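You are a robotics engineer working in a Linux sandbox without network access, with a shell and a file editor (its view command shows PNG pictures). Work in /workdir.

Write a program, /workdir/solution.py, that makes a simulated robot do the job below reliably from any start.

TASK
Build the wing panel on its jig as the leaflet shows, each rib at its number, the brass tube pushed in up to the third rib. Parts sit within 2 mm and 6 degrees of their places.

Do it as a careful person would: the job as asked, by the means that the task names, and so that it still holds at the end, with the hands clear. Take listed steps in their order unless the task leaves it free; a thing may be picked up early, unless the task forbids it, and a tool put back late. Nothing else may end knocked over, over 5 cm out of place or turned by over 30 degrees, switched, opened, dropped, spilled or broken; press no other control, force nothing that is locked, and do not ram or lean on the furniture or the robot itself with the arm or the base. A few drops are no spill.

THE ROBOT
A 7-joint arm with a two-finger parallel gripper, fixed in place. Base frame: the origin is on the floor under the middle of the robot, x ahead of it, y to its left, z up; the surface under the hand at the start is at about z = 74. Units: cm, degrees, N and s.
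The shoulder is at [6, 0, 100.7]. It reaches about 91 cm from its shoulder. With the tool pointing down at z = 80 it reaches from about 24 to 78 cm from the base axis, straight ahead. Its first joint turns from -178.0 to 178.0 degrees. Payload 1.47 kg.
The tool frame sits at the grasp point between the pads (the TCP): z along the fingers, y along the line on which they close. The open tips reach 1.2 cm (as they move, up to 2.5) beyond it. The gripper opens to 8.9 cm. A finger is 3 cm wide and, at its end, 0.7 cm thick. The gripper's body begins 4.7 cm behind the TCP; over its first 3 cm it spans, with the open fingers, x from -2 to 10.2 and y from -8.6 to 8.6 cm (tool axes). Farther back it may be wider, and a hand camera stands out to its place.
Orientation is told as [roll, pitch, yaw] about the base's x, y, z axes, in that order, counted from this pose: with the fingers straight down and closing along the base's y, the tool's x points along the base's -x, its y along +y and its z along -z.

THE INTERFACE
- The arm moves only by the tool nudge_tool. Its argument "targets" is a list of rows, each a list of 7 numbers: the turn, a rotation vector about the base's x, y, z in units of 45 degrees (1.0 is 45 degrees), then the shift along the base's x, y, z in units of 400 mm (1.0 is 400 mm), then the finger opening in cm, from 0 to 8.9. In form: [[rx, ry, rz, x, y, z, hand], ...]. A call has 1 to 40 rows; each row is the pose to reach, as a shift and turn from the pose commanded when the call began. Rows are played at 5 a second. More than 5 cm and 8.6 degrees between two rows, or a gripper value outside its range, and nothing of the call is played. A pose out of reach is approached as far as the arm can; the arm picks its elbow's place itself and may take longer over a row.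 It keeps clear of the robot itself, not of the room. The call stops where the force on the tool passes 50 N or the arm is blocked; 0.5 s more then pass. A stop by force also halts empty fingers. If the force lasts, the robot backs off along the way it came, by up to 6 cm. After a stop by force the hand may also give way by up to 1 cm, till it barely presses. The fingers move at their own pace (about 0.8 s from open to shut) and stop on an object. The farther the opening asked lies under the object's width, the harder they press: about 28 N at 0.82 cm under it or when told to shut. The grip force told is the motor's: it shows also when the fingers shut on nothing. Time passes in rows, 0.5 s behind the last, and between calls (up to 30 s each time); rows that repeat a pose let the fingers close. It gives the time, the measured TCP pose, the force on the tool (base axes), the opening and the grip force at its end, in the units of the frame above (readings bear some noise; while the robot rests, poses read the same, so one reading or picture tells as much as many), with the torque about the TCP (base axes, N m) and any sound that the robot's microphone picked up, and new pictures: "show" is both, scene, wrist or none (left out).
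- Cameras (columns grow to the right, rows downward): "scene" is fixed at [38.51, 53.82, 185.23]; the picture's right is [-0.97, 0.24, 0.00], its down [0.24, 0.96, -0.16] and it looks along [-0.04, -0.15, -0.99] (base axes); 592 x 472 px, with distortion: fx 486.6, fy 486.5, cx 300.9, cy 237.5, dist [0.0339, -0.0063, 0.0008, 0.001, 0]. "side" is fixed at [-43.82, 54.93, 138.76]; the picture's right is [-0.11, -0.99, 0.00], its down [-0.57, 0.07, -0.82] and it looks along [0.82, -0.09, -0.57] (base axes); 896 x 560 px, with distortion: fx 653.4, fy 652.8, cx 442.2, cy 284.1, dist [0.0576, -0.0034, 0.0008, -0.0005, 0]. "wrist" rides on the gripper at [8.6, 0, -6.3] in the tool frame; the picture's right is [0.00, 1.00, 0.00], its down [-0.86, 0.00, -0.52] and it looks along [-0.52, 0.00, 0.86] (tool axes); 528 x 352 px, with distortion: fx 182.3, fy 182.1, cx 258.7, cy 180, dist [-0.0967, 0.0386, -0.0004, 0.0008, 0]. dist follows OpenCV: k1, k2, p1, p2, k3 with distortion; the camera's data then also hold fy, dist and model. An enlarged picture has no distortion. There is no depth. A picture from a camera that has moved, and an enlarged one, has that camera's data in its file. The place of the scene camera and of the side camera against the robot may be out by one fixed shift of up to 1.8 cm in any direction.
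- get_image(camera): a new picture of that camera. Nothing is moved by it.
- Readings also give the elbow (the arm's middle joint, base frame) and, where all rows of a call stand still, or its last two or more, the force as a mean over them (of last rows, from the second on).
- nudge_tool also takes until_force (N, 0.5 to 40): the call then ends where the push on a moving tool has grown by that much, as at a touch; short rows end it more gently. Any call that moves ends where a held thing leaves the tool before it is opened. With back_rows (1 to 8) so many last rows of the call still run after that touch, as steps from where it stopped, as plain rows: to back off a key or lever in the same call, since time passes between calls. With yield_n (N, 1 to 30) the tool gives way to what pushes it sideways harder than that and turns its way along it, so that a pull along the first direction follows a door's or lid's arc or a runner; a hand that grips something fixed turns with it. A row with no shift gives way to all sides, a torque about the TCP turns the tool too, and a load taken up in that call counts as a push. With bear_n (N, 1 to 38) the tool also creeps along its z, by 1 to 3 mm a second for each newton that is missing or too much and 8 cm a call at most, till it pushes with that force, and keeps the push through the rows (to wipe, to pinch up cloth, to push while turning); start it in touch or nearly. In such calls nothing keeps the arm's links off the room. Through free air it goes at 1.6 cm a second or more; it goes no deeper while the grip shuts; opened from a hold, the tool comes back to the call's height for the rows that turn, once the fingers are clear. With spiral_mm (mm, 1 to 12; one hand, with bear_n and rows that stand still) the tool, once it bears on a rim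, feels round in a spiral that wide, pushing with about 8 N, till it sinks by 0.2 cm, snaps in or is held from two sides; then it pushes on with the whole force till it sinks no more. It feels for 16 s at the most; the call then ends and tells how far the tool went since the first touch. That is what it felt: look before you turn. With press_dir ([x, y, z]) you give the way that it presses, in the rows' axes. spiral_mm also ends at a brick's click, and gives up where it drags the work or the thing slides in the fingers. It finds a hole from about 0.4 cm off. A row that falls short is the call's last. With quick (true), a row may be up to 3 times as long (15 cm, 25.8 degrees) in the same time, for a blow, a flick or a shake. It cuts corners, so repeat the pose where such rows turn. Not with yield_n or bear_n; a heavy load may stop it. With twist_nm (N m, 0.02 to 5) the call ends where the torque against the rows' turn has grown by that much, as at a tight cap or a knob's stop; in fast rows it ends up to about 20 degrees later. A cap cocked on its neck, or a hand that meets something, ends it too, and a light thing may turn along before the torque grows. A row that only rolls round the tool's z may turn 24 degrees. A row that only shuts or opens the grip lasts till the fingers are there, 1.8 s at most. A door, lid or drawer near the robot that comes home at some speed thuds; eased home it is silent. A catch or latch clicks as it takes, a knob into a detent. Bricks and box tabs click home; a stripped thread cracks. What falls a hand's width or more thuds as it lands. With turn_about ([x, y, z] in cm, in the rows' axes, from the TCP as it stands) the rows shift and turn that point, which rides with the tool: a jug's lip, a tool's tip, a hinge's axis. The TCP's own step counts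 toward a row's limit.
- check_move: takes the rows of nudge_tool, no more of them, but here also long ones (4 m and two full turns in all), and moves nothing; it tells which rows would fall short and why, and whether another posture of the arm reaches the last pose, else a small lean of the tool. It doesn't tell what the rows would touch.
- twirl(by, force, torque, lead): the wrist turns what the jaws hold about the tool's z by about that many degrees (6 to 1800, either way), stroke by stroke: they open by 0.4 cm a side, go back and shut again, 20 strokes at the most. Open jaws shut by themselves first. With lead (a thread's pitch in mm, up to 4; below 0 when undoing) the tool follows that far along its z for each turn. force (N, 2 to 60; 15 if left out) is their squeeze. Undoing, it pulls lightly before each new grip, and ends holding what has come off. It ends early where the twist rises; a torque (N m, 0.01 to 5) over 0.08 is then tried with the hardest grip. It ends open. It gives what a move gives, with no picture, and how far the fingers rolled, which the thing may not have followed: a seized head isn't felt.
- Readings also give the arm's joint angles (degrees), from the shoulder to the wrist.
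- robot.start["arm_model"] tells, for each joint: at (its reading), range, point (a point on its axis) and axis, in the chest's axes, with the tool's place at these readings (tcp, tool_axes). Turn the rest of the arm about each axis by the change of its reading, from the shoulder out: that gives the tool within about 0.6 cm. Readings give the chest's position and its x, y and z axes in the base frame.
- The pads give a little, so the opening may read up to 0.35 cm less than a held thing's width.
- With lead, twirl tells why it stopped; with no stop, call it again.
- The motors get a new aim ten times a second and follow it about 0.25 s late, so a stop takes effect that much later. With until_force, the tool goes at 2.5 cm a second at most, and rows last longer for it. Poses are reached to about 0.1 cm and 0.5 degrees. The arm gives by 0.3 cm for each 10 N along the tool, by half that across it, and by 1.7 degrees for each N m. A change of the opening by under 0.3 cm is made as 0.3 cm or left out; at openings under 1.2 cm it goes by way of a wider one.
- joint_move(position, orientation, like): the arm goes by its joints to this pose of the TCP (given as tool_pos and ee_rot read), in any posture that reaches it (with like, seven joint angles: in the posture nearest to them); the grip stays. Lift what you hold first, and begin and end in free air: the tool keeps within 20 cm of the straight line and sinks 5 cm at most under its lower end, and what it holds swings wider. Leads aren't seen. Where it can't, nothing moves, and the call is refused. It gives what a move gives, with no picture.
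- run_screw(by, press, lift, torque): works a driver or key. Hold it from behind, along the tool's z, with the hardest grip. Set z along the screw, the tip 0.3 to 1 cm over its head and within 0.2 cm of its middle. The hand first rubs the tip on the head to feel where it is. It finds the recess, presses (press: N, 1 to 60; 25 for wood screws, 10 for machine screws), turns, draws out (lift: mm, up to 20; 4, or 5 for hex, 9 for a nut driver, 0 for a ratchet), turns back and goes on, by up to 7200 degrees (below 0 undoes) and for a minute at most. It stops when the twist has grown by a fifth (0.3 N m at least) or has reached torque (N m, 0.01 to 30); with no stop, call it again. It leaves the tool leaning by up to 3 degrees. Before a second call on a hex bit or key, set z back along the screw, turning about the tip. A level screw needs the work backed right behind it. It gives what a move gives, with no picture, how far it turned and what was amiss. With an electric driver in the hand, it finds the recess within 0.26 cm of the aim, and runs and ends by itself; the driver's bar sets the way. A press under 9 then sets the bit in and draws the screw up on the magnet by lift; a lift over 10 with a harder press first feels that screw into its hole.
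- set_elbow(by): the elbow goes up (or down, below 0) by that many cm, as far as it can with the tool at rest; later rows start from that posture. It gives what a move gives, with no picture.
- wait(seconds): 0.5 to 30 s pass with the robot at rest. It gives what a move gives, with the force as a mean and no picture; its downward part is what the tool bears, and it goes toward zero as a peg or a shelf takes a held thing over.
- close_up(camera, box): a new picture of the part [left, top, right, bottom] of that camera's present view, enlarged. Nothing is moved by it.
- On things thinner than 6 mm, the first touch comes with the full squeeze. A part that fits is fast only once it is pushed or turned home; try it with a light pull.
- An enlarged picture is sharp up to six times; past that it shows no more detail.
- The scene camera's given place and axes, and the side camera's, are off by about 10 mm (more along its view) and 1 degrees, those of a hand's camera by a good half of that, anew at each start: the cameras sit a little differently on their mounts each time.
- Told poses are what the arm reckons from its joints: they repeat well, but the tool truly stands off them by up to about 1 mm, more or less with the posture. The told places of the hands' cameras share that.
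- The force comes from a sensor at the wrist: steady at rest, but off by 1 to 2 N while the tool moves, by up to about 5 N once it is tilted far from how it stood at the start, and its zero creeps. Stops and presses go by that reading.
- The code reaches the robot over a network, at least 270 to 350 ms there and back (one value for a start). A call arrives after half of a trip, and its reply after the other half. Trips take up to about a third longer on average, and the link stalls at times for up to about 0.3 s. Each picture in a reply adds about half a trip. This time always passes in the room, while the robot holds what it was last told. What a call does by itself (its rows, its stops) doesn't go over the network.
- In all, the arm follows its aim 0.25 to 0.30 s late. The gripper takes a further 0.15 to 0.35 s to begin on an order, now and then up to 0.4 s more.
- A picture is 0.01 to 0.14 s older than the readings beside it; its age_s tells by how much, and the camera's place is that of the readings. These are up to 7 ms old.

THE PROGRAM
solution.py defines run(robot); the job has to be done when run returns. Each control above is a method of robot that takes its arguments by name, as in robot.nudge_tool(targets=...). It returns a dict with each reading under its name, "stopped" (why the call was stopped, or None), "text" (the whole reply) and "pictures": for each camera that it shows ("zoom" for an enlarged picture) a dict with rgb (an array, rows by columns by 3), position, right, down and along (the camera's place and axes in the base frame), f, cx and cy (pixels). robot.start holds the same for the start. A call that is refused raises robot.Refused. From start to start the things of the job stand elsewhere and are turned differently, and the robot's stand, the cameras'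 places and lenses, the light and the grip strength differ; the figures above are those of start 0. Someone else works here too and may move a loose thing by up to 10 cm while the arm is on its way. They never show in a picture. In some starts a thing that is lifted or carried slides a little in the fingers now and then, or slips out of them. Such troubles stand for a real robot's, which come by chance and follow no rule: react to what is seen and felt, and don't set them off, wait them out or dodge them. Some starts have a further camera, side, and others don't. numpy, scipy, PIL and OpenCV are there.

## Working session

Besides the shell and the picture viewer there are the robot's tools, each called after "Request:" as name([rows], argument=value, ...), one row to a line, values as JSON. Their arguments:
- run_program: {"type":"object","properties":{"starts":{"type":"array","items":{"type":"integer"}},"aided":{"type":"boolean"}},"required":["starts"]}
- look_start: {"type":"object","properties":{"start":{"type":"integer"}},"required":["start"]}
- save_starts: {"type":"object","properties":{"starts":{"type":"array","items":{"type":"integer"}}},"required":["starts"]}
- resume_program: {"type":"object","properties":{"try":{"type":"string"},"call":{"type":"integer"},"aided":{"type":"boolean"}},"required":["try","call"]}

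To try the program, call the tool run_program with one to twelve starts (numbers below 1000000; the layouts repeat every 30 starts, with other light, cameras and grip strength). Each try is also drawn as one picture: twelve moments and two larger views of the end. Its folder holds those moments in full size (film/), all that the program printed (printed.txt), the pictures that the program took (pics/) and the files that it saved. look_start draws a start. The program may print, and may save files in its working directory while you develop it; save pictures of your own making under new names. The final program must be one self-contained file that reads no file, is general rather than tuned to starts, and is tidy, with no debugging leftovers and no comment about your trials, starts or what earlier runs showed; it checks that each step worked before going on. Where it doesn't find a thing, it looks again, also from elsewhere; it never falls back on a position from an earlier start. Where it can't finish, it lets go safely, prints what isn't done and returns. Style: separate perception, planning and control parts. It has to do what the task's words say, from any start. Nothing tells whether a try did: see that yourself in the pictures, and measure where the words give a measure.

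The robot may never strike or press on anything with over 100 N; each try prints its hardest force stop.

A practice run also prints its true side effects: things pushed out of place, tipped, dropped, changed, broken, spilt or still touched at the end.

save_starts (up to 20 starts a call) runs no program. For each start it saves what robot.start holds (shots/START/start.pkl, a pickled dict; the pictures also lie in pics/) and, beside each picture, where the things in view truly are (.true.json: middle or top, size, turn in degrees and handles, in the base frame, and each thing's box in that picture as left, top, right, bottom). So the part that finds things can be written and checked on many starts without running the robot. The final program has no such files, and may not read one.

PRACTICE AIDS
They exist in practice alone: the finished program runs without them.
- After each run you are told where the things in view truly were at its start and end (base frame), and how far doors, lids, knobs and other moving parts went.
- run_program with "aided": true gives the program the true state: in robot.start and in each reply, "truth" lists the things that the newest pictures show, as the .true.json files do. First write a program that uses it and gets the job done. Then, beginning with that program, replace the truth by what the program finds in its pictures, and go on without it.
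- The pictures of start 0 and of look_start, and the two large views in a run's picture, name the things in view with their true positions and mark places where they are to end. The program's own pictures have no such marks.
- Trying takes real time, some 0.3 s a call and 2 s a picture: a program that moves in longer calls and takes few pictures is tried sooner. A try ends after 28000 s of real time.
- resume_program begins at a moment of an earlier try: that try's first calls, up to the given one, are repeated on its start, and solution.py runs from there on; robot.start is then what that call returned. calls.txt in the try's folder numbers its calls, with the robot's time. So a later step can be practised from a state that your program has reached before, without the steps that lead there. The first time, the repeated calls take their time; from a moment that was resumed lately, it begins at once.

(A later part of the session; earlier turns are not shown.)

```bash
cd /workdir && cat src/50_plan.py
```

```text
# ======================================================================================
# Planning
# ======================================================================================

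UP = np.array([0.0, 0.0, 1.0])
SAFE_HEIGHT = 6.6       # what travels stays over this
SAG = 0.06              # how far a carried part may come to hang down, for each cm from the fingers
TUBE_STUB = 1.3         # the tube is let go this far short of W3, and then pushed
TURNING_LEAN = 62       # a quarter turn begins at this lean, so that the camera ends clear of the mat
TURNING_DROP = 0.3
PARKING = [(33, -10), (39, -10), (28, -10), (33, 13), (-32, 13)]


def hand(heading, lean=0.0):
    """The tool pointing down with its camera toward `heading`; a lean swings the tips that way."""
    return turn("z", heading) @ turn("x", 180) @ turn("y", lean)


def split_heading(tool):
    """A tool's heading, and the least tilt that takes the upright tool to it."""
    tilt = Rotation.align_vectors([tool[:3, 2]], [-UP])[0]
    return bearing(tilt.inv().apply(tool[:3, 0])), tilt.as_rotvec(degrees=True)


def lowest(bodies):
    return min(carry(frame, shape.corners if shape in (PALM, CAMERA_BODY) else shape.points)[:, 2].min()
               for shape, frame in bodies)


def raised(tool, height):
    return shift(z=height) @ tool


def drawn_back(tool, distance):
    """The pose moved as nearly upward as the plane of the pads allows."""
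    return shift(*distance * unit(UP - tool[2, 1] * tool[:3, 1])) @ tool


@dataclass
class Grasp:
    grip: np.ndarray        # the tool's pose in the part's frame
    width: float
    cost: float = 0.0


@dataclass
class Move:
    part: Part
    grasp: Grasp
    opening: float          # of the fingers on their way to the part
    target: np.ndarray      # where the part is let go
    seating: bool


def pinch(tips, axes, width, cost=0.0):
    return Grasp(shift(*tips) @ axes @ shift(z=-finger_reach(width)), width, cost)


def squared(hold, planned):
    """A part's pose in the tool's frame once the pads have pressed it flat between them, as planned."""
    normal = hold[:3, :3] @ planned[1, :3]
    result = pose(hold[:3, 3], Rotation.align_vectors([(0, 1, 0)], [normal])[0].as_matrix() @ hold[:3, :3])
    result[1, 3] = planned[1, 3]
    return result


def corner_rise(lean):
    """How far the middle of a leaning finger tip lies over its lower corner."""
    return 1.55 * abs(np.sin(np.radians(lean)))


def seating_grasps(part):
    """The grasps with which a part can be put in its place."""
    if part.kind == "rib":
        return [pinch((0, y, z + corner_rise(lean)), hand(90, lean), RIB_THICKNESS, lean / 20 + abs(y - 2.7) / 4 + z)
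                for lean in range(0, 45, 5) for y in (2.7, 3.4, 2.2, 4.5, 0.8) for z in (0.3, 0.9)]
    if part.kind == "tube":
        return [pinch((-6.2, 0, -0.5), hand(180), 0.6)]
    if part.kind == "mount":
        return [pinch((x, 0, z), hand(heading, lean), 2.0, abs(x) + z + abs(lean) / 20)
                for heading in (180, 0) for x in (0, 0.35, -0.35) for z in (-0.3, -0.1, 0.1) for lean in (0, 12, -12)]
    if part.kind == "servo":
        return [pinch((x, 0, 0.25), hand(heading), 1.2, abs(x)) for heading in (180, 0) for x in (0, 0.35, -0.35)]
    side = part.shape.most[1] * 2
    return [pinch((x, 0, -side / 2 - depth), hand(heading), side, abs(x) / 12 + (heading == 0) * 0.1 - depth)
            for heading in (180, 0) for x in RIB_PITCH * np.array([0, 1, -1]) for depth in (0.55, 0.2, -0.1)]


def nearest_roll(frame):
    """The quarter turn about its long axis at which a small part lies."""
    return max((0, 90, -90, 180), key=lambda roll: (frame @ turn("x", -roll))[2, 2])


def laid(part, axes, x=0.0, y=0.0):
    """The pose of a part that rests on the mat, turned as `axes`."""
    return shift(x, y, -carry(axes, part.shape.points)[:, 2].min()) @ axes


def handling_grasps(part):
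    """Further grasps, good for taking a part to where it can be gripped anew."""
    if part.kind == "rib":
        return [pinch((0, y, z + corner_rise(lean)), hand(heading, lean), RIB_THICKNESS, abs(lean) / 20 + abs(y - 1) / 4 + z)
                for heading in (90, -90) for lean in (0, 15, 30, -15) for y in (1, -1, 2.7, 4.5) for z in (0.5, 1.0, 1.5)]
    if part.kind in SMALL:
        axes = turn("x", nearest_roll(part.pose))
        corners = carry(axes, part.shape.corners)
        length, width, _ = np.ptp(corners, axis=0)
        contact = carry(axes, (0, 0, 0.1 if part.kind == "servo" else 0.4))
        depths = corners[:, 2].min() + np.array([0.2, 0.45, 0.7])
        sides = [pinch((x * length, 0, z + corner_rise(lean) / 2), hand(heading, lean), width, abs(x) + abs(lean) / 30 + z)
                 for heading in (0, 180) for x in (0, 0.25, -0.25, 0.5, -0.5) for z in depths for lean in (0, 25, -25, 50)]
        ends = [pinch((0, contact[1] + y, z), hand(heading, lean), length, abs(y) / 2 + abs(lean) / 30 + z)
                for heading in (90, -90) for y in (0, 0.8, -0.8) for z in depths for lean in (0, 20, -20) if z < contact[2] - 0.1]
        grasps = ends + sides if abs(axes[2, 2]) < 0.5 else sides + ends
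        return [Grasp(inverse(axes) @ grasp.grip, grasp.width, grasp.cost + (rank >= len(ends) and axes[2, 2] ** 2 < 0.5))
                for rank, grasp in enumerate(grasps)]
    side, half = part.shape.most[1] * 2, part.shape.most[0]
    return [pinch((share * half, 0, -side / 2 - depth), hand(heading), side, abs(share) * 3 - depth)
            for heading in (180, 0) for share in np.linspace(-0.5, 0.5, 9) for depth in (0.3, -0.1)]


def turning_axes(frame):
    """How a small part is to lie so that a quarter turn from the +x side rights it."""
    roll = nearest_roll(frame)
    return turn("z", -90 if roll == -90 else 90) @ turn("x", roll)


def turning_grasp(part):
    """A grasp by the two ends, as deep as the mat allows before and after the quarter turn."""
    axes = turning_axes(part.pose)
    corners = carry(axes, part.shape.corners)
    x, _, z = corners.min(axis=0) + 0.14
    tips = (x - TURNING_DROP + corner_rise(90 - TURNING_LEAN), 0, z + corner_rise(TURNING_LEAN))
    grasp = pinch(tips, hand(180, TURNING_LEAN), np.ptp(corners[:, 1]))
    return Grasp(inverse(axes) @ grasp.grip, grasp.width)


def rests(part, frame):
    """Places where a part can be laid down to be gripped anew."""
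    if part.kind == "rib":
        return [shift(x, STAND_LINE, STAND_FLOOR) for x in sorted(STANDS, key=lambda x: abs(x - 20))]
    if part.kind == "tube":
        return [shift(*CRADLE) @ turn("z", yaw) for yaw in (0, 180)]
    if part.kind in RODS:
        return [shift(0, y, RACK_TOP + part.shape.most[2]) @ turn("z", yaw)
                for y in (-12.2, -9.1, -15.3, -5.9) for yaw in (0, 180)]
    turns = [turn("z", yaw) for yaw in (0, 180)] if nearest_roll(frame) == 0 else [turning_axes(frame)]
    return [laid(part, axes, x, y) for x, y in PARKING for axes in turns]


def nearest_twin(part, frame):
    """Of the poses that look alike for this part, the one most like its seat's. A rod is taken
    to lie level across its width."""
    if part.kind in ("rib", "servo"):
        return frame
    if part.kind != "mount":
        across = unit(np.cross(UP, frame[:3, 0]))
        frame = pose(frame[:3, 3], np.c_[frame[:3, 0], across, np.cross(frame[:3, 0], across)])
    return frame if frame[0, 0] > 0 else frame @ turn("z", 180)


def landmarks(part, frame):
    """A part's middle and its two ends."""
    middle = (part.shape.least + part.shape.most) / 2
    half = (part.shape.most - part.shape.least) / 2
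    return carry(frame, middle + np.outer((-1, 0, 1), half * (half == half.max())))


def displacement(part, frame, other):
    return np.linalg.norm(landmarks(part, frame) - landmarks(part, other), axis=1).max()


def seat_errors(part):
    """The largest shifts of a part's landmarks from its seat, along the three axes."""
    return np.abs(landmarks(part, part.pose) - landmarks(part, part.seat)).max(axis=0)


def is_threaded(part):
    """Whether the part is the tube and runs through the holes of W1 and W2."""
    return part.kind == "tube" and part.pose is not None and (seat_errors(part) < (4.2, 0.4, 0.4)).all()


def is_seated(part):
    if part.pose is None:
        return False
    if part.kind == "tube":
        return is_threaded(part) and part.pose[0, 3] > part.seat[0, 3] - 0.12
    lengthwise = 0.15 if part.kind in RODS and part.name != "lower spar" else 0.25
    return (seat_errors(part) < (lengthwise, 0.25, 0.2)).all() and gap(part.pose, part.seat)[1] < 5


class Planner:
    """Chooses views, grasps and ways, from the arm's build and from what stands on the table."""

    def __init__(self, model, parts):
        points, axes = np.array(model["point"]), np.array(model["axis"])
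        self.span = np.linalg.norm(points[3] - points[1]) + np.linalg.norm(points[5] - points[3])
        offset = np.array(model["tcp"]) - points[5]
        self.hand_length = abs(offset @ axes[6])
        self.wrist_offset = np.linalg.norm(np.cross(offset, axes[6]))
        self.shoulder = None        # known once the board is
        self.parts = parts

    def twist(self, tool):
        """The tool's heading against the direction in which the arm points."""
        return wrap(split_heading(tool)[0] - bearing(tool[:3, 3] - self.shoulder))

    def reaches(self, tool):
        flange = carry(tool, (0, 0, -self.hand_length))
        inward = self.shoulder - flange
        wrist = flange + self.wrist_offset * unit(inward - (inward @ tool[:3, 2]) * tool[:3, 2])
        stretch = np.linalg.norm(wrist - self.shoulder)
        return tool[2, 2] < -0.4 and 20 < stretch < self.span - 1.3 and abs(self.twist(tool)) < 160

    def aloft(self, tool, opening, load=None):
        """The pose raised, if need be, to where the hand and its load pass over everything."""
        low = lowest(gripper_bodies(tool, opening))
        if load:
            low = min(low, lowest([(load[0], tool @ load[1])]) - SAG * lever_arms(load[0]).max())
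        return raised(tool, max(0.0, SAFE_HEIGHT - low))

    def way(self, start, twist, goal, opening, load=None):
        """Poses from `start`, where the wrist has the given twist, over everything to above the goal."""
        ends = [self.aloft(tool, opening, load) for tool in (start, goal)]
        twists = (twist, self.twist(goal))
        headings = [bearing(tool[:3, 3] - self.shoulder) + angle for tool, angle in zip(ends, twists)]
        headings = [near + wrap(split_heading(tool)[0] - near) for tool, near in zip(ends, headings)]
        tilts = [split_heading(tool)[1] for tool in ends]
        swing = max(abs(headings[1] - headings[0]), np.linalg.norm(tilts[1] - tilts[0]))
        count = 2 + int(max(gap(*ends)[0] / 8, swing / 15))
        for bow in (0, -4, 4, -8, -14):
            poses = []
            for share in np.linspace(0, 1, count):
                place = ends[0][:3, 3] * (1 - share) + ends[1][:3, 3] * share + (0, bow * np.sin(np.pi * share), 0)
                tilt = motion(np.r_[0, 0, 0, tilts[0] * (1 - share) + tilts[1] * share])
                tool = shift(*place) @ tilt @ hand(headings[0] * (1 - share) + headings[1] * share)
                poses.append(self.aloft(tool, opening, load))
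            bodies = [body for tool in poses[1:-1] for body in gripper_bodies(tool, opening)]
            bodies += [(load[0], tool @ load[1]) for tool in poses[1:-1] if load]
            if clearance(bodies, [(KEEP_OUT, np.eye(4))]) > 0.3:
                break
        return poses

    def viewpoint(self, mount, target, headings, distance, leans=(0,)):
        """A free pose from which the camera looks at the target, for the first heading that has one."""
        for heading, lean, extra in itertools.product(headings, (*leans, 15, 30, 42), (0, 4)):
            axes = hand(heading, lean)
            tool = self.aloft(shift(*(target - carry(axes @ mount, (0, 0, distance + extra)))) @ axes, 8.9)
            if self.reaches(tool) and clearance(gripper_bodies(tool, 4), [(KEEP_OUT, np.eye(4))]) > 0.5:
                return tool
        return None

    def room(self, part, tool, opening):
        """The gap that the gripper keeps to everything but the part, on its way to the pose."""
        others, least = surroundings(self.parts, part), 0.5
        for distance in (0, 0.7, 1.5, 3):
            if least > 0:
                least = clearance(gripper_bodies(drawn_back(tool, distance), opening), others, least)
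        return least

    def widest_opening(self, part, tool, width, spare):
        """The opening that leaves most room on both sides of the fingers, and that room."""
        room, opening = max((min(extra / 2, self.room(part, tool, width + extra)), width + extra) for extra in spare)
        return opening, room

    def unplaced(self, without):
        return [part for part in self.parts if part is not without and part.pose is not None and not part.done]

    def is_pinned(self, part):
        """Whether another loose part lies over this one."""
        others = [(other.shape, other.pose) for other in self.unplaced(part)]
        return clearance([(part.shape, raised(part.pose, height)) for height in np.arange(0.5, 3, 0.4)], others) < 0.03

    def vacant(self, part, targets, ignored=None):
        """Those of the targets that leave room for the fingers beside the other loose parts."""
        others = [(other.shape, other.pose) for other in self.unplaced(part) if other is not ignored]
        return [target for target in targets if clearance([(part.shape, target)], others, 2.5) > 2.2]

    def transfers(self, part, grasps, targets, least, seating=False):
        """Yields the moves that leave the fingers at least that much room at both ends."""
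        if self.is_pinned(part):
            return
        for grasp in sorted(grasps, key=lambda grasp: grasp.cost):
            tool = part.pose @ grasp.grip
            if not (self.reaches(tool) and self.reaches(raised(tool, 6)) and self.room(part, tool, grasp.width) > least):
                continue
            opening, room = self.widest_opening(part, tool, grasp.width, (1.3, 0.9, 0.6, 0.4))
            for target in targets if room > least else ():
                tool = target @ grasp.grip
                if self.reaches(tool) and self.reaches(raised(tool, 6)) and self.room(part, tool, grasp.width + 0.5) > least / 2:
                    yield Move(part, grasp, opening, target, seating)
                    break

    def clearings(self, part):
        """Yields moves that take rods on the rack away from over a part, or from where the fingers need room."""
        grasp = min(handling_grasps(part), key=lambda grasp: grasp.cost)
        needed = finger_bodies(part.pose @ grasp.grip, grasp.width + 1.3)
        needed += [(part.shape, raised(part.pose, height)) for height in (0, 0.5, 1)]

        def leeway(rod, frame):
            return clearance([(rod.shape, frame)], needed, 0.35)

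        for rod in self.unplaced(part):
            if rod.kind in RODS and leeway(rod, rod.pose) < 0.2:
                lines = sorted([rod.pose[1, 3], *np.arange(-15.8, -5.2, 0.7)], key=lambda y: abs(y - rod.pose[1, 3]))
                spots = [shift(x, y, RACK_TOP + rod.shape.most[2]) for y in lines for x in (-4.7, 4.7)]
                spots = [spot for spot in self.vacant(rod, spots, part) if leeway(rod, spot) > 0.25]
                yield from self.transfers(rod, seating_grasps(rod), spots, 0.1)

    def rightings(self, part, least):
        """Yields moves that give a small part a quarter turn toward upright, if it lies ready for that."""
        axes = turning_axes(part.pose)
        if nearest_roll(part.pose) != 0 and gap(pose(axes=part.pose[:3, :3]), axes)[1] < 25:
            spots = [laid(part, turn("y", -90) @ axes, x, y) for x, y in PARKING]
            targets = [raised(spot, TURNING_DROP) for spot in self.vacant(part, spots)]
            yield from self.transfers(part, [turning_grasp(part)], targets, least)

    def moves(self, part):
        """Yields the moves that bring a part nearer to its seat, the best first."""
        seat = shift(x=-TUBE_STUB) @ part.seat if part.kind == "tube" else part.seat
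        for least in (0.22, 0.07):
            yield from self.transfers(part, seating_grasps(part), [seat], least, seating=True)
            if part.kind in SMALL:
                yield from self.rightings(part, 0.05)
            yield from self.clearings(part)
            elsewhere = [rest for rest in self.vacant(part, rests(part, part.pose)) if displacement(part, rest, part.pose) > 1]
            yield from self.transfers(part, handling_grasps(part), elsewhere, least)

    def way_out(self, part, frame, hold, width):
        """A place where a held part, now at that pose, can be laid down, or None."""
        for rest in self.vacant(part, rests(part, frame)):
            tool = rest @ inverse(hold)
            if self.reaches(tool) and self.room(part, tool, width + 0.5) > 0:
                return rest
        return None
```

```bash
cd /workdir && cat src/60_control.py src/70_scout.py
```

```text
# ======================================================================================
# Control
# ======================================================================================

class Arm:
    """Moves the tool through poses given in the board's frame."""

    def __init__(self, robot):
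        self.robot = robot
        self.board = np.eye(4)                  # the board's pose in the base frame
        self._read(robot.start)
        self.home = pose(self._measured[:3, 3], Rotation.from_matrix(
            np.transpose(np.dot(robot.start["arm_model"]["tool_axes"], robot.start["chest axes"]))).as_matrix())
        self._aim = self.home
        self.opening = self.width

    def _read(self, reply):
        axes = Rotation.from_euler("xyz", reply["ee_rot"], degrees=True).as_matrix() @ np.diag([-1.0, 1.0, -1.0])
        self._measured = pose(reply["tool_pos"], axes)
        self._force = np.array(reply.get("mean force", reply["wrist_force"]), float)
        self.width = reply["grip_width"]
        self.wrist_angle = reply["joint angles"][-1]

    @property
    def tool(self):
        return inverse(self.board) @ self._measured

    @property
    def aim(self):
        return inverse(self.board) @ self._aim

    @property
    def force(self):
        return self._force @ self.board[:3, :3]

    def _rows(self, goals):
        spins = Rotation.from_matrix([goal[:3, :3] @ self._aim[:3, :3].T for goal in goals]).as_rotvec(degrees=True)
        return [[float(value) for value in (*spin / 45, *(goal[:3, 3] - self._aim[:3, 3]) / 40, self.opening)]
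                for spin, goal in zip(spins, goals)]

    def _play(self, goals, **options):
        """Plays one row for each pose. Tells whether they ran to their end."""
        try:
            reply = self.robot.nudge_tool(targets=self._rows(goals), **options)
        except self.robot.Refused as refusal:
            raise Trouble(f"the robot refused a move: {refusal}") from None
        self._read(reply)
        short = any(key.startswith("out of reach") for key in reply)
        if short or reply["stopped"] or "stopped" in reply["text"]:
            self._aim = self._measured
            if "left the tool" in reply["text"]:
                raise Slip("it slipped out of the fingers")
            if short:
                raise Trouble("the arm does not reach there")
            return False
        self._aim = goals[-1]
        return True

    def can_follow(self, poses):
        chosen = np.unique(np.linspace(0, len(poses) - 1, 40).round().astype(int))
        try:
            reply = self.robot.check_move(targets=self._rows([self.board @ poses[k] for k in chosen]))
        except self.robot.Refused:
            return False
        return "would fall short" not in reply["text"]

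    def follow(self, poses, stride=4.0, guard=None, rest=1):
        """Goes through the poses in rows of `stride` cm. With a guard it stops at a touch of that
        force and returns False."""
        goals, last = [], self._aim
        for goal in poses:
            goal = self.board @ goal
            distance, angle = gap(last, goal)
            count = int(np.ceil(max(distance / stride, angle / min(8.0, 4 * stride), 0.01)))
            goals += [blend(last, goal, (k + 1) / count) for k in range(count)]
            last = goal
        goals += [last] * rest
        while goals:
            count = next((k for k, goal in enumerate(goals[:40]) if gap(self._aim, goal)[1] > 165), 40)
            if not self._play(goals[:count], **({"until_force": guard} if guard else {})):
                if guard:
                    return False
                raise Trouble("the arm was stopped on its way")
            goals = goals[count:]
        return True

    def settle(self, goal, stride=2.0):
        """Goes to a pose in free air, and takes out what is left of the error."""
        self.follow([goal], stride)
        for _ in range(2):
            distance, angle = gap(self.tool, goal)
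            if distance < 0.07 and angle < 0.2:
                break
            self._aim = self._measured
            self.follow([goal], stride)

    def set_fingers(self, opening):
        self.opening = float(np.clip(opening, 0, 8.9))
        self._play([self._aim] * 3)
        for _ in range(3):
            before = self.width
            if abs(self.width - self.opening) < 0.1:
                break
            self._play([self._aim] * 2)
            if abs(self.width - before) < 0.06:
                break


class Pilot:
    """Takes the hand, and what it holds, from place to place."""

    def __init__(self, robot, parts):
        model = robot.start["arm_model"]
        self.arm = Arm(robot)
        self.eye = Eye(robot, self.arm)
        self.planner = Planner(model, parts)
        self._shoulder = np.array(robot.start["chest position"]) + model["point"][1]
        self.held = None        # the part in the fingers
        self.hold = None        # its pose in the tool's frame

    def set_board(self, board):
        self.arm.board = board
        self.planner.shoulder = carry(inverse(board), self._shoulder)

    def _way(self, goal):
        arm = self.arm
        twist = wrap(self.planner.twist(arm.aim) + arm.wrist_angle) - arm.wrist_angle
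        return self.planner.way(arm.aim, twist, goal, min(arm.width, 2.0), self.held and (self.held.shape, self.hold))

    def travel(self, goal):
        """Goes up, across and down to above the goal, or to the goal if that is high enough."""
        poses = self._way(goal)
        if poses[0][2, 3] > self.arm.aim[2, 3] + 0.3:
            self.arm.follow(poses[:1], 1.5, rest=0)
        self.arm.follow(poses, 3.0 if self.held else 4.5)

    def can_do(self, move):
        """Asks the robot whether the arm gets through the whole of a move."""
        grip = move.grasp.grip
        there, goal = move.part.pose @ grip, move.target @ grip
        onward = self.planner.way(there, self.planner.twist(there), goal, move.grasp.width, (move.part.shape, inverse(grip)))
        return self.arm.can_follow([*self._way(there), there, *onward, goal])

    def look_from(self, target, headings, distance, leans=(0,)):
        """Brings the camera to look at the target. Tells whether that could be done."""
        tool = self.planner.viewpoint(self.eye.mount, np.array(target, float), headings, distance, leans)
        if tool is None:
            return False
        try:
            self.travel(tool)
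        except Trouble:
            return False
        return True

    def jig_offset(self):
        """The jig's pose as the arm's readings have it from here."""
        view = self.eye.wide()
        bodies = [(part.shape, part.pose) for part in self.planner.parts if part.pose is not None]
        if self.held:
            bodies.append((self.held.shape, view.tool @ self.hold))
        fit = fit_shape([view], JIG, np.eye(4), (0.08, 0.08, 0.03, 0.04, 0.04, 0.15), bodies)
        return fit.pose if fit.match > 0.4 else np.eye(4)

    def near_views(self, part, frame):
        """Enlarged pictures of a part at or under the fingers."""
        points = carry(frame, part.shape.points[::5])
        if part.kind in SMALL:
            return [self.eye.close(points)]
        ahead = carry(inverse(self.arm.tool), points)[:, 0]
        groups = [points[ahead > 1.5], points[ahead < (0 if part.kind == "rib" else 1.5)]]
        return [self.eye.close(group, 0.5) for group in groups if len(group)]


# ======================================================================================
# Looking about
# ======================================================================================

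GOOD_MATCH = 0.45
SEARCH_SPOTS = [((24, 0), 90), ((43, 0), 90), ((0, 2), 90), ((-22, 0), 90), ((-38, 0), 135),
                ((22, -6), 180), ((44, 0), 10), ((2, 2), 180), ((-24, 0), 180)]


class Scout:
    """Finds the jig and the parts, and measures the parts where they sit."""

    def __init__(self, robot, pilot, parts):
        self.robot, self.pilot, self.parts = robot, pilot, parts
        self.arm, self.eye = pilot.arm, pilot.eye

    def of_kind(self, *kinds):
        return [part for part in self.parts if part.kind in kinds]

    # ---------------------------------------------------------------- the jig

    def sight_jig(self):
        """Brings the camera over the jig and corrects the board's pose by what it sees."""
        views = [View(picture) for picture in self.robot.start["pictures"].values()]
        for distance in (30, 38, 34):
            self.pilot.set_board(find_board(views))
            self.pilot.look_from((0, 4, JIG_TOP), (90,), distance)
            view = self.eye.wide()
            fit = find_jig(view, np.eye(4))
            if fit.match > GOOD_MATCH:
                self.pilot.set_board(self.arm.board @ shift(*fit.pose[:3, 3]) @ turn("z", bearing(fit.pose[:3, 0])))
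                return
            view.camera = view.told
            views = [view, View(self.robot.get_image(camera="scene")["pictures"]["scene"])]
        raise Trouble("the jig was not found")

    def calibrate(self):
        """Finds the board's exact pose and how the camera sits on the hand."""
        arm = self.arm
        arm.set_fingers(0)
        sightings = []
        for x, heading, lean in ((0, 180, 0), (6, 135, 0), (0, 90, 15), (-6, 45, 0), (0, 0, 0), (0, 90, 0)):
            if self.pilot.look_from((x, 6.5, JIG_TOP), (heading,), 21, (lean,)):
                view = self.eye.wide()
                fit = find_jig(view, np.eye(4))
                if fit.match > GOOD_MATCH:
                    sightings.append((view, fit.pose))
        if len(sightings) < 4:
            raise Trouble("the jig was not seen clearly enough")
        above = shift(0, 7, JIG_TOP + finger_reach(0) + 2) @ hand(90)
        self.pilot.travel(above)
        arm.follow([above], 0.5, guard=4)
        if arm.follow([raised(above, -4)], 0.12, guard=3):
            raise Trouble("the jig's top was not felt")
        level = arm.tool[2, 3] - finger_reach(0) - JIG_TOP
        self.eye.mount, correction = calibrate(sightings, self.eye.mount, level)
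        self.pilot.set_board(arm.board @ correction)

    # ---------------------------------------------------------------- the parts, where they are kept

    def survey_ribs(self, headings=(180, 160)):
        sightings = {}
        for stands in np.reshape(STANDS, (-1, 2)):
            if self.pilot.look_from((stands.mean(), 6, 1.8), headings, 19, (-10, 0)):
                view = self.eye.close([(x, y, z) for x in stands for y in (-3, 15) for z in (0.6, 3)], 0.5)
                sightings.update({x: [view] for x in stands})
        for rib, frame in name_ribs(sightings, self.of_kind("rib")).items():
            if not rib.done:
                rib.pose = frame

    def survey_rods(self):
        self.pilot.look_from((0, -11, RACK_TOP), (90,), 21, (20,))
        wide = self.eye.wide()
        ends = [self.eye.close([(x * side, y, 1.5) for x in (11, 19.5) for y in (-16, -5)], 0.5) for side in (-1, 1)]
        for kind, guess in reversed(scan_rack(wide)):
            part = next((part for part in self.of_kind(kind) if part.pose is None), None)
            if part:
                fit = fit_shape(ends, part.shape, guess, (0.4, 0.15, 0.04, 0, 0.1, 0.7), FURNITURE)
                if fit.match > 0.35:
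                    part.pose = fit.pose

    def survey_tube(self):
        tube, = self.of_kind("tube")
        self.pilot.look_from(CRADLE, (90, 45), 17)
        view = self.eye.close(CRADLE + tube.shape.corners, 1.5)
        fit = fit_shape([view], tube.shape, shift(*CRADLE), (0.6, 0.1, 0.04, 0, 0.2, 0.5), FURNITURE)
        if fit.match > GOOD_MATCH:
            tube.pose = fit.pose

    def survey(self):
        self.survey_rods()
        self.survey_tube()
        self.survey_ribs()
        self.search(self.of_kind(*SMALL), SEARCH_SPOTS[:2])

    # ---------------------------------------------------------------- the parts, anywhere

    def examine(self, blob, part):
        """Looks at a blob from two sides, and gives the part its pose if that is what lies there."""
        views = []
        for headings in ((90, 135, 45, 180), (180, 0, 215)):
            if self.pilot.look_from(blob.place, headings, 17):
                views.append(self.eye.close(blob.place, max(3.6, blob.length / 2 + 1)))
        for leaning in (False, True) if views else ():
            fit = best_pose(views, part.shape, resting_poses(part, blob, leaning), surroundings(self.parts, part), 1.8)
            if fit.match > 0.52:
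                part.pose = nearest_twin(part, fit.pose)
                return

    def search(self, parts, spots):
        """Looks for the parts from over one spot after another."""
        for (x, y), heading in spots:
            missing = [part for part in parts if part.pose is None]
            if not missing or not self.pilot.look_from((x, y, 0), (heading,), 32, (20,)):
                continue
            region = (x - 16, x + 16, -18.5, 21)
            view = self.eye.close([(x, y, 0) for x in region[:2] for y in region[2:]])
            blobs = sorted(foreign_blobs(view, surroundings(self.parts), region), key=lambda blob: -blob.area)
            for part in missing:
                for blob in [blob for blob in blobs if may_be(blob, part)][:3]:
                    if part.pose is None:
                        self.examine(blob, part)

    def find(self, part):
        spots = SEARCH_SPOTS
        if part.trace is not None:
            x = float(np.clip(part.trace[0], -38, 43))
            spots = [((x, 0), 90 if x > -25 else 135), ((x, 0), 180), *sorted(spots, key=lambda spot: abs(spot[0][0] - x))]
        self.search([part], spots)
        if part.pose is None:
            raise Trouble("it was not found")

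    # ---------------------------------------------------------------- the parts on the jig

    def inspect(self, parts):
        """Measures parts against the jig, each from two directions, and notes whether they are seated."""
        points = np.vstack([carry(part.seat, part.shape.points) for part in parts])
        low, high = points[:, 0].min(), points[:, 0].max()
        stations = np.linspace(low + 4.5, high - 4.5, 2 + (len(parts) > 1)) if high - low > 15 else [(low + high) / 2]
        sides = [(135, -15), (45, -15)] if any(part.kind in ("rib", *SMALL) for part in parts) else [(90, -15)]
        sides += [(90, 45)] if any(part.kind in ("tube", *RODS) for part in parts) else []
        views = []
        for k, x in enumerate(stations):
            near = points[np.abs(points[:, 0] - x) < 7.5]
            for heading, lean in sides[::-1 if k % 2 else 1]:
                if self.pilot.look_from((near.min(axis=0) + near.max(axis=0)) / 2, (heading, 90), 19, (lean, 0)):
                    view = self.eye.close(near)
                    view.camera = inverse(self.pilot.jig_offset()) @ view.camera
                    views.append(view)
        for part in parts:
            spread = np.r_[0.2, 0.2, 0.2, np.minimum(3, 12 / lever_arms(part.shape))]
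            spread[3] *= part.kind in (*SMALL, "rib")
            if part.kind == "tube":
                spread *= (2, 0.15, 0.15, 0, 0.1, 0.1)
            fit = fit_widening(views, part.shape, part.seat, spread, surroundings(self.parts, part))
            part.pose, part.trace = fit.pose if fit.match > 0.4 else None, part.seat[:3, 3]
            part.done = is_seated(part)
```

```bash
cd /workdir && cat src/80_job.py dev/hook.py dev/aid.py dev/full.py dev/sh.sh dev/stat.py dev/fv.py dev/plan_test.py
```

```text
# ======================================================================================
# Handling
# ======================================================================================

# From how far a part is brought slowly to its seat.
RUN_UP = {"rib": 1.2, "mount": 2.2, "servo": 1.9, "spar": 1.3, "stringer": 1.3, "tube": 2 * RIB_PITCH + 0.9 - TUBE_STUB}

# Where a seat is felt for, across the way in.
PROBES = [(0, 0), (0, -0.14), (0, 0.14), (0.14, 0), (-0.14, 0), (0, -0.28), (0, 0.28)]


class Fitter:
    """Picks parts up and sets them down."""

    def __init__(self, pilot, parts):
        self.pilot, self.parts = pilot, parts
        self.arm, self.planner = pilot.arm, pilot.planner
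        self.held_edges = None      # the held part's edges as they looked when it was gripped

    def sight_closely(self, part):
        """Measures a part from right over it."""
        spread = np.array((0.2, 0.2, 0.1, 2, 2, 3) if part.kind in SMALL else (0.15, 0.15, 0.04, 0.2, 0.2, 0.3))
        views, bodies = self.pilot.near_views(part, part.pose), surroundings(self.parts, part)
        fit = fit_widening(views, part.shape, part.pose, spread, bodies)
        part.trace, part.pose = part.pose[:3, 3], fit.pose if fit.match > 0.4 else None
        if part.pose is None:
            raise Trouble("it is no longer where it was")

    def pick(self, move):
        arm, pilot, part, grasp = self.arm, self.pilot, move.part, move.grasp
        pilot.travel(part.pose @ grasp.grip)
        arm.set_fingers(max(move.opening, 2.5))
        self.sight_closely(part)
        tool = part.pose @ grasp.grip
        arm.set_fingers(move.opening)
        arm.follow([raised(drawn_back(tool, 3.2), max(0.0, arm.aim[2, 3] - tool[2, 3] - 3.2))], 2.0, rest=0)
        arm.settle(drawn_back(tool, 3.2))
        if not arm.follow([tool], 0.35, guard=4):
            arm.follow([drawn_back(arm.aim, 3.2)], 1.0)
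            raise Trouble("the fingers met something")
        arm.set_fingers(max(0.0, grasp.width - 1.5))
        if abs(arm.width - grasp.width) > 0.25:
            arm.set_fingers(move.opening)
            arm.follow([drawn_back(arm.aim, 3.2)], 1.0)
            part.pose = None
            raise Trouble("the fingers missed it")
        pilot.held, pilot.hold = part, squared(inverse(arm.tool) @ part.pose, inverse(grasp.grip))
        part.pose = None
        if part.kind not in RODS:
            self.learn_hold()
        arm.follow([raised(arm.aim, 1.2)], 0.4, rest=0)

    def learn_hold(self):
        """Measures how the part sits in the fingers before it is lifted, and notes how its edges
        look. Of a long part, only the edges from pad to pad show how it lies along the pads."""
        pilot, part = self.pilot, self.pilot.held
        views = pilot.near_views(part, self.arm.tool @ pilot.hold)
        across = np.abs(pilot.hold[1, :3]).round()
        edges = with_edges(part.shape, (np.abs(unit(part.shape.strides) @ across) > 0.7) | (part.kind in SMALL))
        frame = fit_shape(views, part.shape, views[0].tool @ pilot.hold, np.r_[0.06 * across, 0.2 * (1 - across)]).pose
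        frame = fit_shape(views, edges, frame, np.r_[(1 - across) * (0.12, 0.12, 0.06), 0.1 * across]).pose
        pilot.hold, self.held_edges = inverse(views[0].tool) @ frame, as_seen(views, edges, frame)

    def follow_slide(self):
        """Looks whether the part has slid in the fingers, and how far."""
        pilot, part = self.pilot, self.pilot.held
        if self.arm.width < self.arm.opening + 0.12:
            raise Slip("the fingers are empty")
        if part.kind in RODS:
            return
        views = pilot.near_views(part, self.arm.tool @ pilot.hold)
        across = np.abs(pilot.hold[1, :3]).round()
        play = np.r_[0.25 * (1 - across), min(6, 30 / lever_arms(part.shape).max()) * across]
        near, far = (fit_shape(views, self.held_edges, views[0].tool @ pilot.hold, share * play, chains=24) for share in (0.1, 1))
        pilot.hold = inverse(views[0].tool) @ (far if far.match > max(0.45, near.match + 0.15) else near).pose

    def let_go(self):
        pilot, part = self.pilot, self.pilot.held
        opening, _ = self.planner.widest_opening(part, self.arm.tool, self.arm.width, (1.0, 0.7, 0.45))
        part.pose, pilot.held = nearest_twin(part, self.arm.tool @ pilot.hold), None
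        self.arm.set_fingers(opening)

    def feel_into(self, target, on_jig):
        """Brings the held part to the target by feel, trying beside it where it doesn't go in.
        Tells whether it got there."""
        arm, pilot, part = self.arm, self.pilot, self.pilot.held
        threading = on_jig and part.kind == "tube"
        axes = turn("y", -90)[:3, :3] if threading else np.eye(3)       # the third axis leads back out
        run_up = shift(*axes @ (0, 0, RUN_UP[part.kind] if on_jig else 1.5))
        pilot.travel(run_up @ target @ inverse(pilot.hold))
        place = pilot.jig_offset() @ target if on_jig else target
        for probe in PROBES[:3] if part.kind in RODS else PROBES:
            self.follow_slide()
            goal = shift(*axes @ (*probe, 0)) @ place @ inverse(pilot.hold)
            if self.planner.room(part, goal, arm.width) < -0.1 - 0.3 * (not on_jig):
                return False
            arm.settle(run_up @ goal)
            arm.follow([shift(*axes @ (0, 0, 0 if threading else -1.0)) @ goal], 0.15, guard=4 if threading else 6)
            short = (arm.tool[:3, 3] - goal[:3, 3]) @ axes[:, 2]
            if short < (0.3 if on_jig else 0.45) or (part.kind in RODS and self.rock_in(goal)):
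                return True
            arm.follow([run_up @ goal], 0.6, rest=0)
        return False

    def rock_in(self, goal):
        """Eases a rod that binds in its notches down by small moves to either side."""
        for side in (0.06, -0.06, 0.12, -0.12):
            self.arm.follow([shift(y=side, z=self.arm.tool[2, 3] - goal[2, 3] + 0.05) @ goal], 0.1, rest=0)
            self.arm.follow([shift(y=side, z=-0.6) @ goal], 0.12, guard=8)
            if self.arm.tool[2, 3] - goal[2, 3] < 0.25:
                return True
        return False

    def push_tube(self, tube):
        """Pushes the tube's end with the shut fingers until its other end meets W3."""
        arm = self.arm
        home = pinch(carry(tube.seat, (tube.shape.least[0] - FINGER_WIDTH / 2, 0, -0.5)), hand(180), 0).grip
        behind = shift(x=tube.pose[0, 3] - tube.seat[0, 3] - 0.8) @ home
        if gap(arm.aim, behind)[0] > 4:
            self.pilot.travel(behind)
        arm.follow([raised(arm.aim, 1.3), raised(behind, 1.3)], 1.0)
        arm.set_fingers(0)
        if arm.follow([behind, shift(x=-0.3) @ home], 0.2, guard=4):
            arm.follow([shift(x=0.3) @ home], 0.04, guard=2)
        arm.follow([shift(x=-1) @ arm.aim], 0.5)

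    def carry_out(self, move):
        self.pick(move)
        if not self.feel_into(move.target, move.seating) and move.part.kind not in RODS:
            raise Trouble("it did not go in")
        self.let_go()

    def unload(self):
        """Lays down what is in the fingers: on a proper rest if it can, else on the open mat."""
        pilot, part = self.pilot, self.pilot.held
        if part.kind == "tube" and self.arm.tool[2, 3] < SAFE_HEIGHT:
            self.arm.follow([shift(x=station(0) - 1 - carry(self.arm.tool @ pilot.hold, part.shape.most)[0]) @ self.arm.aim], 0.5)
        rest = self.planner.way_out(part, self.arm.tool @ pilot.hold, pilot.hold, self.arm.width)
        if rest is None or not self.feel_into(rest, False):
            axes = pose(axes=(self.arm.aim @ pilot.hold)[:3, :3])
            goal = laid(part, axes, *PARKING[0]) @ inverse(pilot.hold)
            pilot.travel(goal)
            self.arm.follow([raised(goal, TABLE_Z)], 0.25, guard=4)
        self.let_go()


# ======================================================================================
# The job
# ======================================================================================

TRIES_PER_PART = 12


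class Job:
    def __init__(self, robot):
        self.parts = make_parts()
        self.pilot = Pilot(robot, self.parts)
        self.scout = Scout(robot, self.pilot, self.parts)
        self.fitter = Fitter(self.pilot, self.parts)

    def next_move(self, part, failures):
        """The best move that the arm can make; after failures, a later one."""
        moves = list(itertools.islice(filter(self.pilot.can_do, itertools.islice(self.pilot.planner.moves(part), 25)), failures + 1))
        if not moves:
            part.trace, part.pose = part.pose[:3, 3], None
            raise Trouble("no way was found to take hold of it")
        return moves[failures % len(moves)]

    def empty_hand(self, trouble):
        """Gets ready to go on after a trouble."""
        pilot = self.pilot
        if pilot.held and not isinstance(trouble, Slip):
            try:
                self.fitter.unload()
            except Slip:
                pass
        if pilot.held:
            pilot.held.trace, pilot.held = carry(pilot.arm.tool @ pilot.hold, (0, 0, 0)), None

    def install(self, part):
        failures = 0
        for _ in range(TRIES_PER_PART):
            try:
                if part.pose is None:
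                    self.scout.find(part)
                if is_threaded(part):
                    self.fitter.push_tube(part)
                    self.scout.inspect([part])
                else:
                    move = self.next_move(part, failures)
                    self.fitter.carry_out(move)
                    if move.seating and part.kind != "tube":
                        self.scout.inspect([part])
                if part.done:
                    return
            except Trouble as trouble:
                print(f"{part.name}: {trouble}")
                failures = failures + 1 if part.pose is not None else 0
                self.empty_hand(trouble)
        raise Trouble(f"the {part.name} could not be fitted")

    def build(self):
        self.scout.sight_jig()
        self.scout.calibrate()
        self.scout.survey()
        for _ in range(3):
            for part in self.parts:
                if not part.done:
                    self.install(part)
            self.scout.inspect(self.parts)
            if all(part.done for part in self.parts):
                return

    def stand_clear(self):
        if self.pilot.planner.shoulder is not None:
            self.pilot.travel(shift(10, -6, 22) @ hand(90))


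def run(robot):
    job = Job(robot)
    for step in (job.build, job.stand_clear):
        try:
            step()
        except Trouble as trouble:
            print(f"Stopped: {trouble}.")
    undone = [part.name for part in job.parts if not part.done]
    print("Not in place: " + ", ".join(undone) if undone else "The wing panel is built.")

# ---------------- development harness (not part of the final program)
import pickle as _pk, os as _os, sys as _sys, time as _time
np.set_printoptions(suppress=True, linewidth=220, precision=2)
class Spy:
    def __init__(s, robot, n=0):
        s._r = robot; s.start = robot.start; s.Refused = robot.Refused; s.n = n; s.clock = 0; s.last = None; s.truth = None
    def __getattr__(s, name):
        f = getattr(s._r, name)
        def call(**kw):
            s.n += 1; r = f(**kw); s.clock = r.get('clock', s.clock)
            if 'tool_pos' in r: s.last = {k: v for k, v in r.items() if k != 'pictures'}
            if r.get('truth'): s.truth = r['truth']
            for l in r['text'].split('\n'):
                if ('stopped' in l and 'as much as was asked' not in l) or 'sound' in l or 'heard' in l or ('reach' in l and 'every row' not in l) or 'fall short' in l: dbg('  !!', l[:200])
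            return r
        return call
_log = open('debug.txt', 'w'); _spy = None; _fits = []
def dbg(*a): print(f'[{_spy.n if _spy else 0}]', *a, file=_log, flush=True)
_print = print
def print(*a, **k):
    _print(*a, **k)
    if 'file' not in k: dbg('PRINT', *a)
def _pv(v):
    if not hasattr(v, 'vid'):
        _pv.k = getattr(_pv, 'k', 0) + 1; v.vid = _pv.k
        _os.makedirs('views', exist_ok=True); cv2.imwrite(f'views/{v.vid}.png', v.image.astype(np.uint8), [cv2.IMWRITE_PNG_COMPRESSION, 1])
    d = {k: x for k, x in v.__dict__.items() if k not in ('image', 'screens')}
    d['screens'] = [(_sn(s), f) for s, f in v.screens]
    return d
_names = {}
def _sn(s):
    for k, x in globals().items():
        if x is s: return k
    return _names.get(id(s), '?')
_fit0 = fit_shape
def fit_shape(views, shape, guess, spread, bodies=(), **kw):
    f = _fit0(views, shape, guess, spread, bodies, **kw); fr = _sys._getframe(1); who = fr.f_code.co_name
    if who == '<genexpr>': who = fr.f_back.f_code.co_name
    if who not in ('find_jig', 'name_ribs', 'best_pose', 'fit_apart', '<listcomp>', 'max'):
        _fits.append(dict(who=who, views=[_pv(v) for v in views], shape=_sn(shape), guess=guess, spread=spread, bodies=[(_sn(s), x) for s, x in bodies], pose=f.pose))
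        dbg(f'  fit#{len(_fits)-1}', who, _sn(shape), 'd', step_of(inverse(guess) @ f.pose), 'm', round(f.match, 2), f.count)
    return f
_bp0 = best_pose
def best_pose(views, shape, guesses, bodies, *a):
    t = _time.process_time(); f = _bp0(views, shape, guesses, bodies, *a)
    _fits.append(dict(who='best', views=[_pv(v) for v in views], shape=_sn(shape), guess=f.pose, guesses=guesses, spread=None, bodies=[(_sn(s), x) for s, x in bodies], pose=f.pose))
    dbg(f'  fit#{len(_fits)-1} best', _sn(shape), step_of(f.pose), 'm', round(f.match, 2), f.count, 't', round(_time.process_time() - t, 1)); return f
_fb0 = foreign_blobs
def foreign_blobs(view, bodies, region):
    b = _fb0(view, bodies, region)
    _fits.append(dict(who='blobs', views=[_pv(view)], region=region, bodies=[(_sn(s), x) for s, x in bodies]))
    dbg(f'  fit#{len(_fits)-1} blobs', *[f'{x.place.round(1)} L{x.length:.1f} A{x.area:.1f} b{x.blue:.1f};' for x in b if x.area > 1.2]); return b
_fo0 = Arm.follow
def _follow(s, poses, stride=4.0, guard=None, rest=1, **kw):
    r = _fo0(s, poses, stride, guard, rest, **kw)
    if (guard and not r) or np.abs(s.force).max() > 3: dbg('  move', 'ok' if r else 'TOUCH', 'at', s.tool[:3, 3], 'togo', poses[-1][:3, 3] - s.tool[:3, 3], 'f', s.force.round(1), 'w', s.width)
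    return r
Arm.follow = _follow
_co0 = Fitter.carry_out
def _carry_out(s, m):
    t = m.part.pose @ m.grasp.grip
    dbg('MOVE', m.part.name, 'seat' if m.seating else f'to {step_of(m.target).round(1)}', 'from', step_of(m.part.pose).round(1), 'grip', m.grasp.grip[:3, 3].round(1), 'hd', round(split_heading(t)[0]), 'tilt', split_heading(t)[1].round(), 'op', round(m.opening, 1))
    return _co0(s, m)
Fitter.carry_out = _carry_out
_in0 = Job.install
def _install(s, part):
    checkpoint(s, str(s.parts.index(part))); dbg('==', part.name, 'clock', _spy.clock); _in0(s, part)
Job.install = _install
_eh0 = Job.empty_hand
def _empty(s, t):
    _eh0(s, t); checkpoint(s, f't{_spy.n}')
Job.empty_hand = _empty
_su0 = Scout.survey
def _survey(s):
    checkpoint(_job, 'cal'); _su0(s); show_state(_job)
Scout.survey = _survey
def checkpoint(job, tag):
    a = job.pilot.arm; p = job.pilot
    _pk.dump(dict(n=_spy.n, start={k: v for k, v in _spy.start.items()} if tag == 'cal' or not _os.path.exists('cp_cal.pkl') else 'cp_cal', board=a.board, aim=a._aim, opening=a.opening, mount=p.eye.mount, last=_spy.last,
                  parts=[(x.pose, x.trace, x.done) for x in job.parts], held=job.parts.index(p.held) if p.held else None, hold=p.hold), open(f'cp_{tag}.pkl', 'wb'))
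    _pk.dump(_fits, open('fits.pkl', 'wb'))
    with open('cps.txt', 'a') as f: f.write(f'{tag} {_spy.n}\n')
def make_job(robot, cp=None):
    global _spy, _job
    _spy = Spy(robot)
    if cp:
        d = _pk.load(open('/workdir/runs/' + cp + '.pkl', 'rb')); _spy.n = d['n']
        _spy.start = _pk.load(open('/workdir/runs/' + cp.split('/')[0] + '/cp_cal.pkl', 'rb'))['start'] if d['start'] == 'cp_cal' else d['start']
    job = _job = Job(_spy); p = job.pilot
    for x in job.parts: _names.setdefault(id(x.shape), x.name)
    if cp:
        p.set_board(d['board']); p.arm._aim = d['aim']; p.arm.opening = d['opening']; p.eye.mount = d['mount']
        p.arm._read(d['last']); _spy.last = d['last']
        for x, v in zip(job.parts, d['parts']): x.pose, x.trace, x.done = v
        if d['held'] is not None: p.held, p.hold = job.parts[d['held']], d['hold']
    return job
def show_state(job):
    p = job.pilot
    dbg('board', step_of(p.arm.board), 'mount', step_of(inverse(p.eye.told_mount) @ p.eye.mount), 'shoulder', p.planner.shoulder)
    dbg('   ', *[f'{x.name}: {None if x.pose is None else step_of(x.pose).round(1)[:6 if x.kind in SMALL else 2]};' for x in job.parts])
def guarded(job, f):
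    try: f()
    except Trouble as t: print('Stopped', t)
    finally: checkpoint(job, 'end')
    print('undone:', [x.name for x in job.parts if not x.done])
# logs the truth beside what the program believes; changes nothing
_TN={'rib':'panel rib','spar':'spruce spar','stringer':'carbon stringer','mount':'servo mount','servo':'aileron servo','tube':'joiner tube'}
def true_of(job, part, frame):
    c=carry(job.pilot.arm.board@frame,(part.shape.least+part.shape.most)/2); L=np.ptp(part.shape.corners,axis=0).max()
    T=[t for t in (_spy.truth or []) if t['name']==_TN[part.kind] and abs(max(t['size'])-L)<.35]
    if not T: return None,None
    t=min(T,key=lambda t:np.linalg.norm(t['centre']-c))
    return (np.array(t['centre'])-c)@(job.pilot.arm.board@frame)[:3,:3],t
def _tell(tag, part, frame):
    if frame is None: frame=part.seat; tag+=' (lost)'
    d,t=true_of(_job,part,frame)
    if d is not None: dbg('  TRUTH',tag,part.name,d.round(2),'tilt',t['tilt'],'yaw',t['yaw'],'ft',t['foot_top_z'],'at',carry(inverse(_job.pilot.arm.board),t['centre']).round(1))
def _wrap(cls,name,after):
    f=getattr(cls,name)
    def g(s,*a):
        try: return f(s,*a)
        finally: after(s,*a)
    setattr(cls,name,g)
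_wrap(Fitter,'learn_hold',lambda s:_tell('gripped',s.pilot.held,s.arm.tool@s.pilot.hold))
def _fs(s):
    if s.pilot.held.kind in RODS: s.pilot.eye.wide()
    _tell('in hand',s.pilot.held,s.arm.tool@s.pilot.hold)
_wrap(Fitter,'follow_slide',_fs)
_wrap(Fitter,'sight_closely',lambda s,p:_tell('sighted',p,p.pose))
_wrap(Scout,'inspect',lambda s,ps:[_tell('inspected '+('OK' if p.done else 'BAD'),p,p.pose) for p in ps])
TRIES_PER_PART=6
def run(robot):
    job = make_job(robot)
    guarded(job, lambda: (job.build(), job.stand_clear()))
#!/bin/bash
grep -v jig_offset /workdir/runs/$1/debug.txt | awk '/TRUTH|PRINT|!!|MOVE|inspect|best|move ok|follow_slide|TOUCH/' | cut -c1-${W:-190}
import re,sys,glob,numpy as np
num=lambda s:np.array([float(x) for x in s.split()])
for run in sys.argv[1:]:
    L=open(f'runs/{run}/debug.txt').read().split('\n'); cur=None; rows=[]
    for l in L:
        if ' MOVE ' in l:
            cur=dict(name=re.search(r'MOVE (.*?) (seat|to)',l).group(1),seat='seat from' in l,t=[],d=None); rows.append(cur)
        if cur is None: continue
        m=re.search(r'fit_widening .* d \[(.*?)\]',l)
        if m and 'sighted' not in cur: cur['d']=num(m.group(1))
        m=re.search(r'TRUTH (sighted|gripped|in hand|inspected \w+) ?(\(lost\) )?(.*?) \[(.*?)\]',l)
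        if m and m.group(3)==cur['name']: cur.setdefault(m.group(1).split()[0],num(m.group(4)))
        m=re.search(r'TOUCH at .* togo \[(.*?)\] f \[(.*?)\]',l)
        if m: cur['t'].append((num(m.group(1))[2]+1,num(m.group(2))))
        m=re.search(r'jig_offset JIG d \[(.*?)\]',l)
        if m: cur.setdefault('jo',num(m.group(1)))
    print(run)
    for r in rows:
        if not r['seat'] or 'sighted' not in r: continue
        f=lambda k,i=1:f"{r[k][i]:+.2f}" if k in r and r[k] is not None else '  -  '
        print(f"  {r['name'][:12]:12s} y: survey {r['sighted'][1]+r['d'][1]:+.2f} sight {f('sighted')} grip {f('gripped')} hand {f('in')} insp {f('inspected')} jo {f('jo')} | x: sight {f('sighted',0)} hand {f('in',0)} insp {f('inspected',0)} |",*[f"{-t:.2f}({q[0]:+.1f},{q[1]:+.1f})" for t,q in r['t'][:3]])
# usage: fv.py RUN fit# [fit# ...]   -> v/m.png
import sys; sys.path.insert(0,'/workdir/dev')
from viz import *
import lib,os
PARTS=make_parts()
def shp(n):
    if hasattr(lib,n): return getattr(lib,n)
    return next(p.shape for p in PARTS if p.name==n)
def load(run):
    import glob
    d=glob.glob(f'/workdir/runs/{run}*')[0]
    F=pickle.load(open(d+'/fits.pkl','rb'))
    def V(x):
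        v=View.__new__(View); v.__dict__.update(x); p=f"{d}/views/{x['vid']}"; v.image=(cv2.imread(p+'.png') if os.path.exists(p+'.png') else np.load(p+'.npy')).astype(np.float32)
        v.screens=[(shp(s),f) for s,f in x['screens']]; return v
    def get(k):
        f=dict(F[k]); f['views']=[V(x) for x in f['views']]; f['bodies']=[(shp(s),x) for s,x in f['bodies'] if s!='?']
        if 'shape' in f: f['name']=f['shape']; f['shape']=shp(f['shape'])
        return f
    return get
if __name__=='__main__':
    import os
    get=load(sys.argv[1]); ims=[]; k=float(os.environ.get('K',1.5)); crop=eval(os.environ.get('CROP','None'))
    for n in sys.argv[2:]:
        f=get(int(n))
        for v in f['views']:
            if 'shape' in f and not os.environ.get('RAW'): ims.append(overlay(v,[(f['shape'],f['pose'])],f['bodies'],k,crop))
            else: ims.append(cv2.resize(v.image.astype(np.uint8),None,fx=k,fy=k,interpolation=cv2.INTER_CUBIC))
    mont(ims,'/workdir/v/m.png',int(os.environ.get('COLS',2)))
import sys; sys.path.insert(0,'/workdir/dev'); sys.path.insert(0,'/workdir')
from viz import *
import tr
def setup(s):
    T=tr.things(s); c,yaw,z=tr.board(T); B=shift(*c,z+1.5)@turn('z',yaw); parts=make_parts()
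    st=pickle.load(open(f'/workdir/shots/{s}/start.pkl','rb')); pl=Planner(st['arm_model'],parts)
    pl.shoulder=carry(inverse(B),np.array(st['chest position'])+st['arm_model']['point'][1])
    for p,x in zip(parts[1:9],(30.7,-30.7,-41.1,41.1,-25.5,35.9,-35.9,25.5)): p.pose=shift(x,2,.6)
    for k,y,z in ((0,-12.2,1.5),(13,-15.3,1.5),(11,-5.9,1.45),(12,-9.1,1.45)): parts[k].pose=shift(0,y,z)
    parts[14].pose=shift(*CRADLE)
    for k,n in ((9,'servo mount'),(10,'aileron servo')):
        t=[t for t in T if t['name']==n]
        if not t: parts[k].pose=shift(30,-10,1.4 if k==10 else .55); continue
        t=t[0]
        parts[k].pose=shift(*carry(inverse(B),t['centre']))@turn('z',t['yaw']-yaw)@turn('x' if t['tilt']>80 else 'y',t['tilt'])
    return parts,pl
if __name__=='__main__':
  for s in sys.argv[1:]:
    parts,pl=setup(s); print('start',s,pl.shoulder.round(),[step_of(p.pose).round(1) for p in parts[9:11]]); out=[]
    for p in parts:
        for k in range(6):
            t=time.time(); m=next(pl.moves(p),None)
            if m is None: print('  NONE',p.name); break
            tool=m.part.pose@m.grasp.grip
            if not m.seating or p.kind in SMALL: print('  ',m.part.name,'seat' if m.seating else step_of(m.target).round(1),m.grasp.grip[:3,3].round(1),round(split_heading(tool)[0]),split_heading(tool)[1].round(),round(m.opening,1),round(time.time()-t,1))
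            else: out.append(f"{m.grasp.cost:.1f}/{m.opening:.1f}")
            m.part.pose=m.target
            if m.seating: break
        p.pose=p.seat; p.done=True
    print('   ',*out)
```

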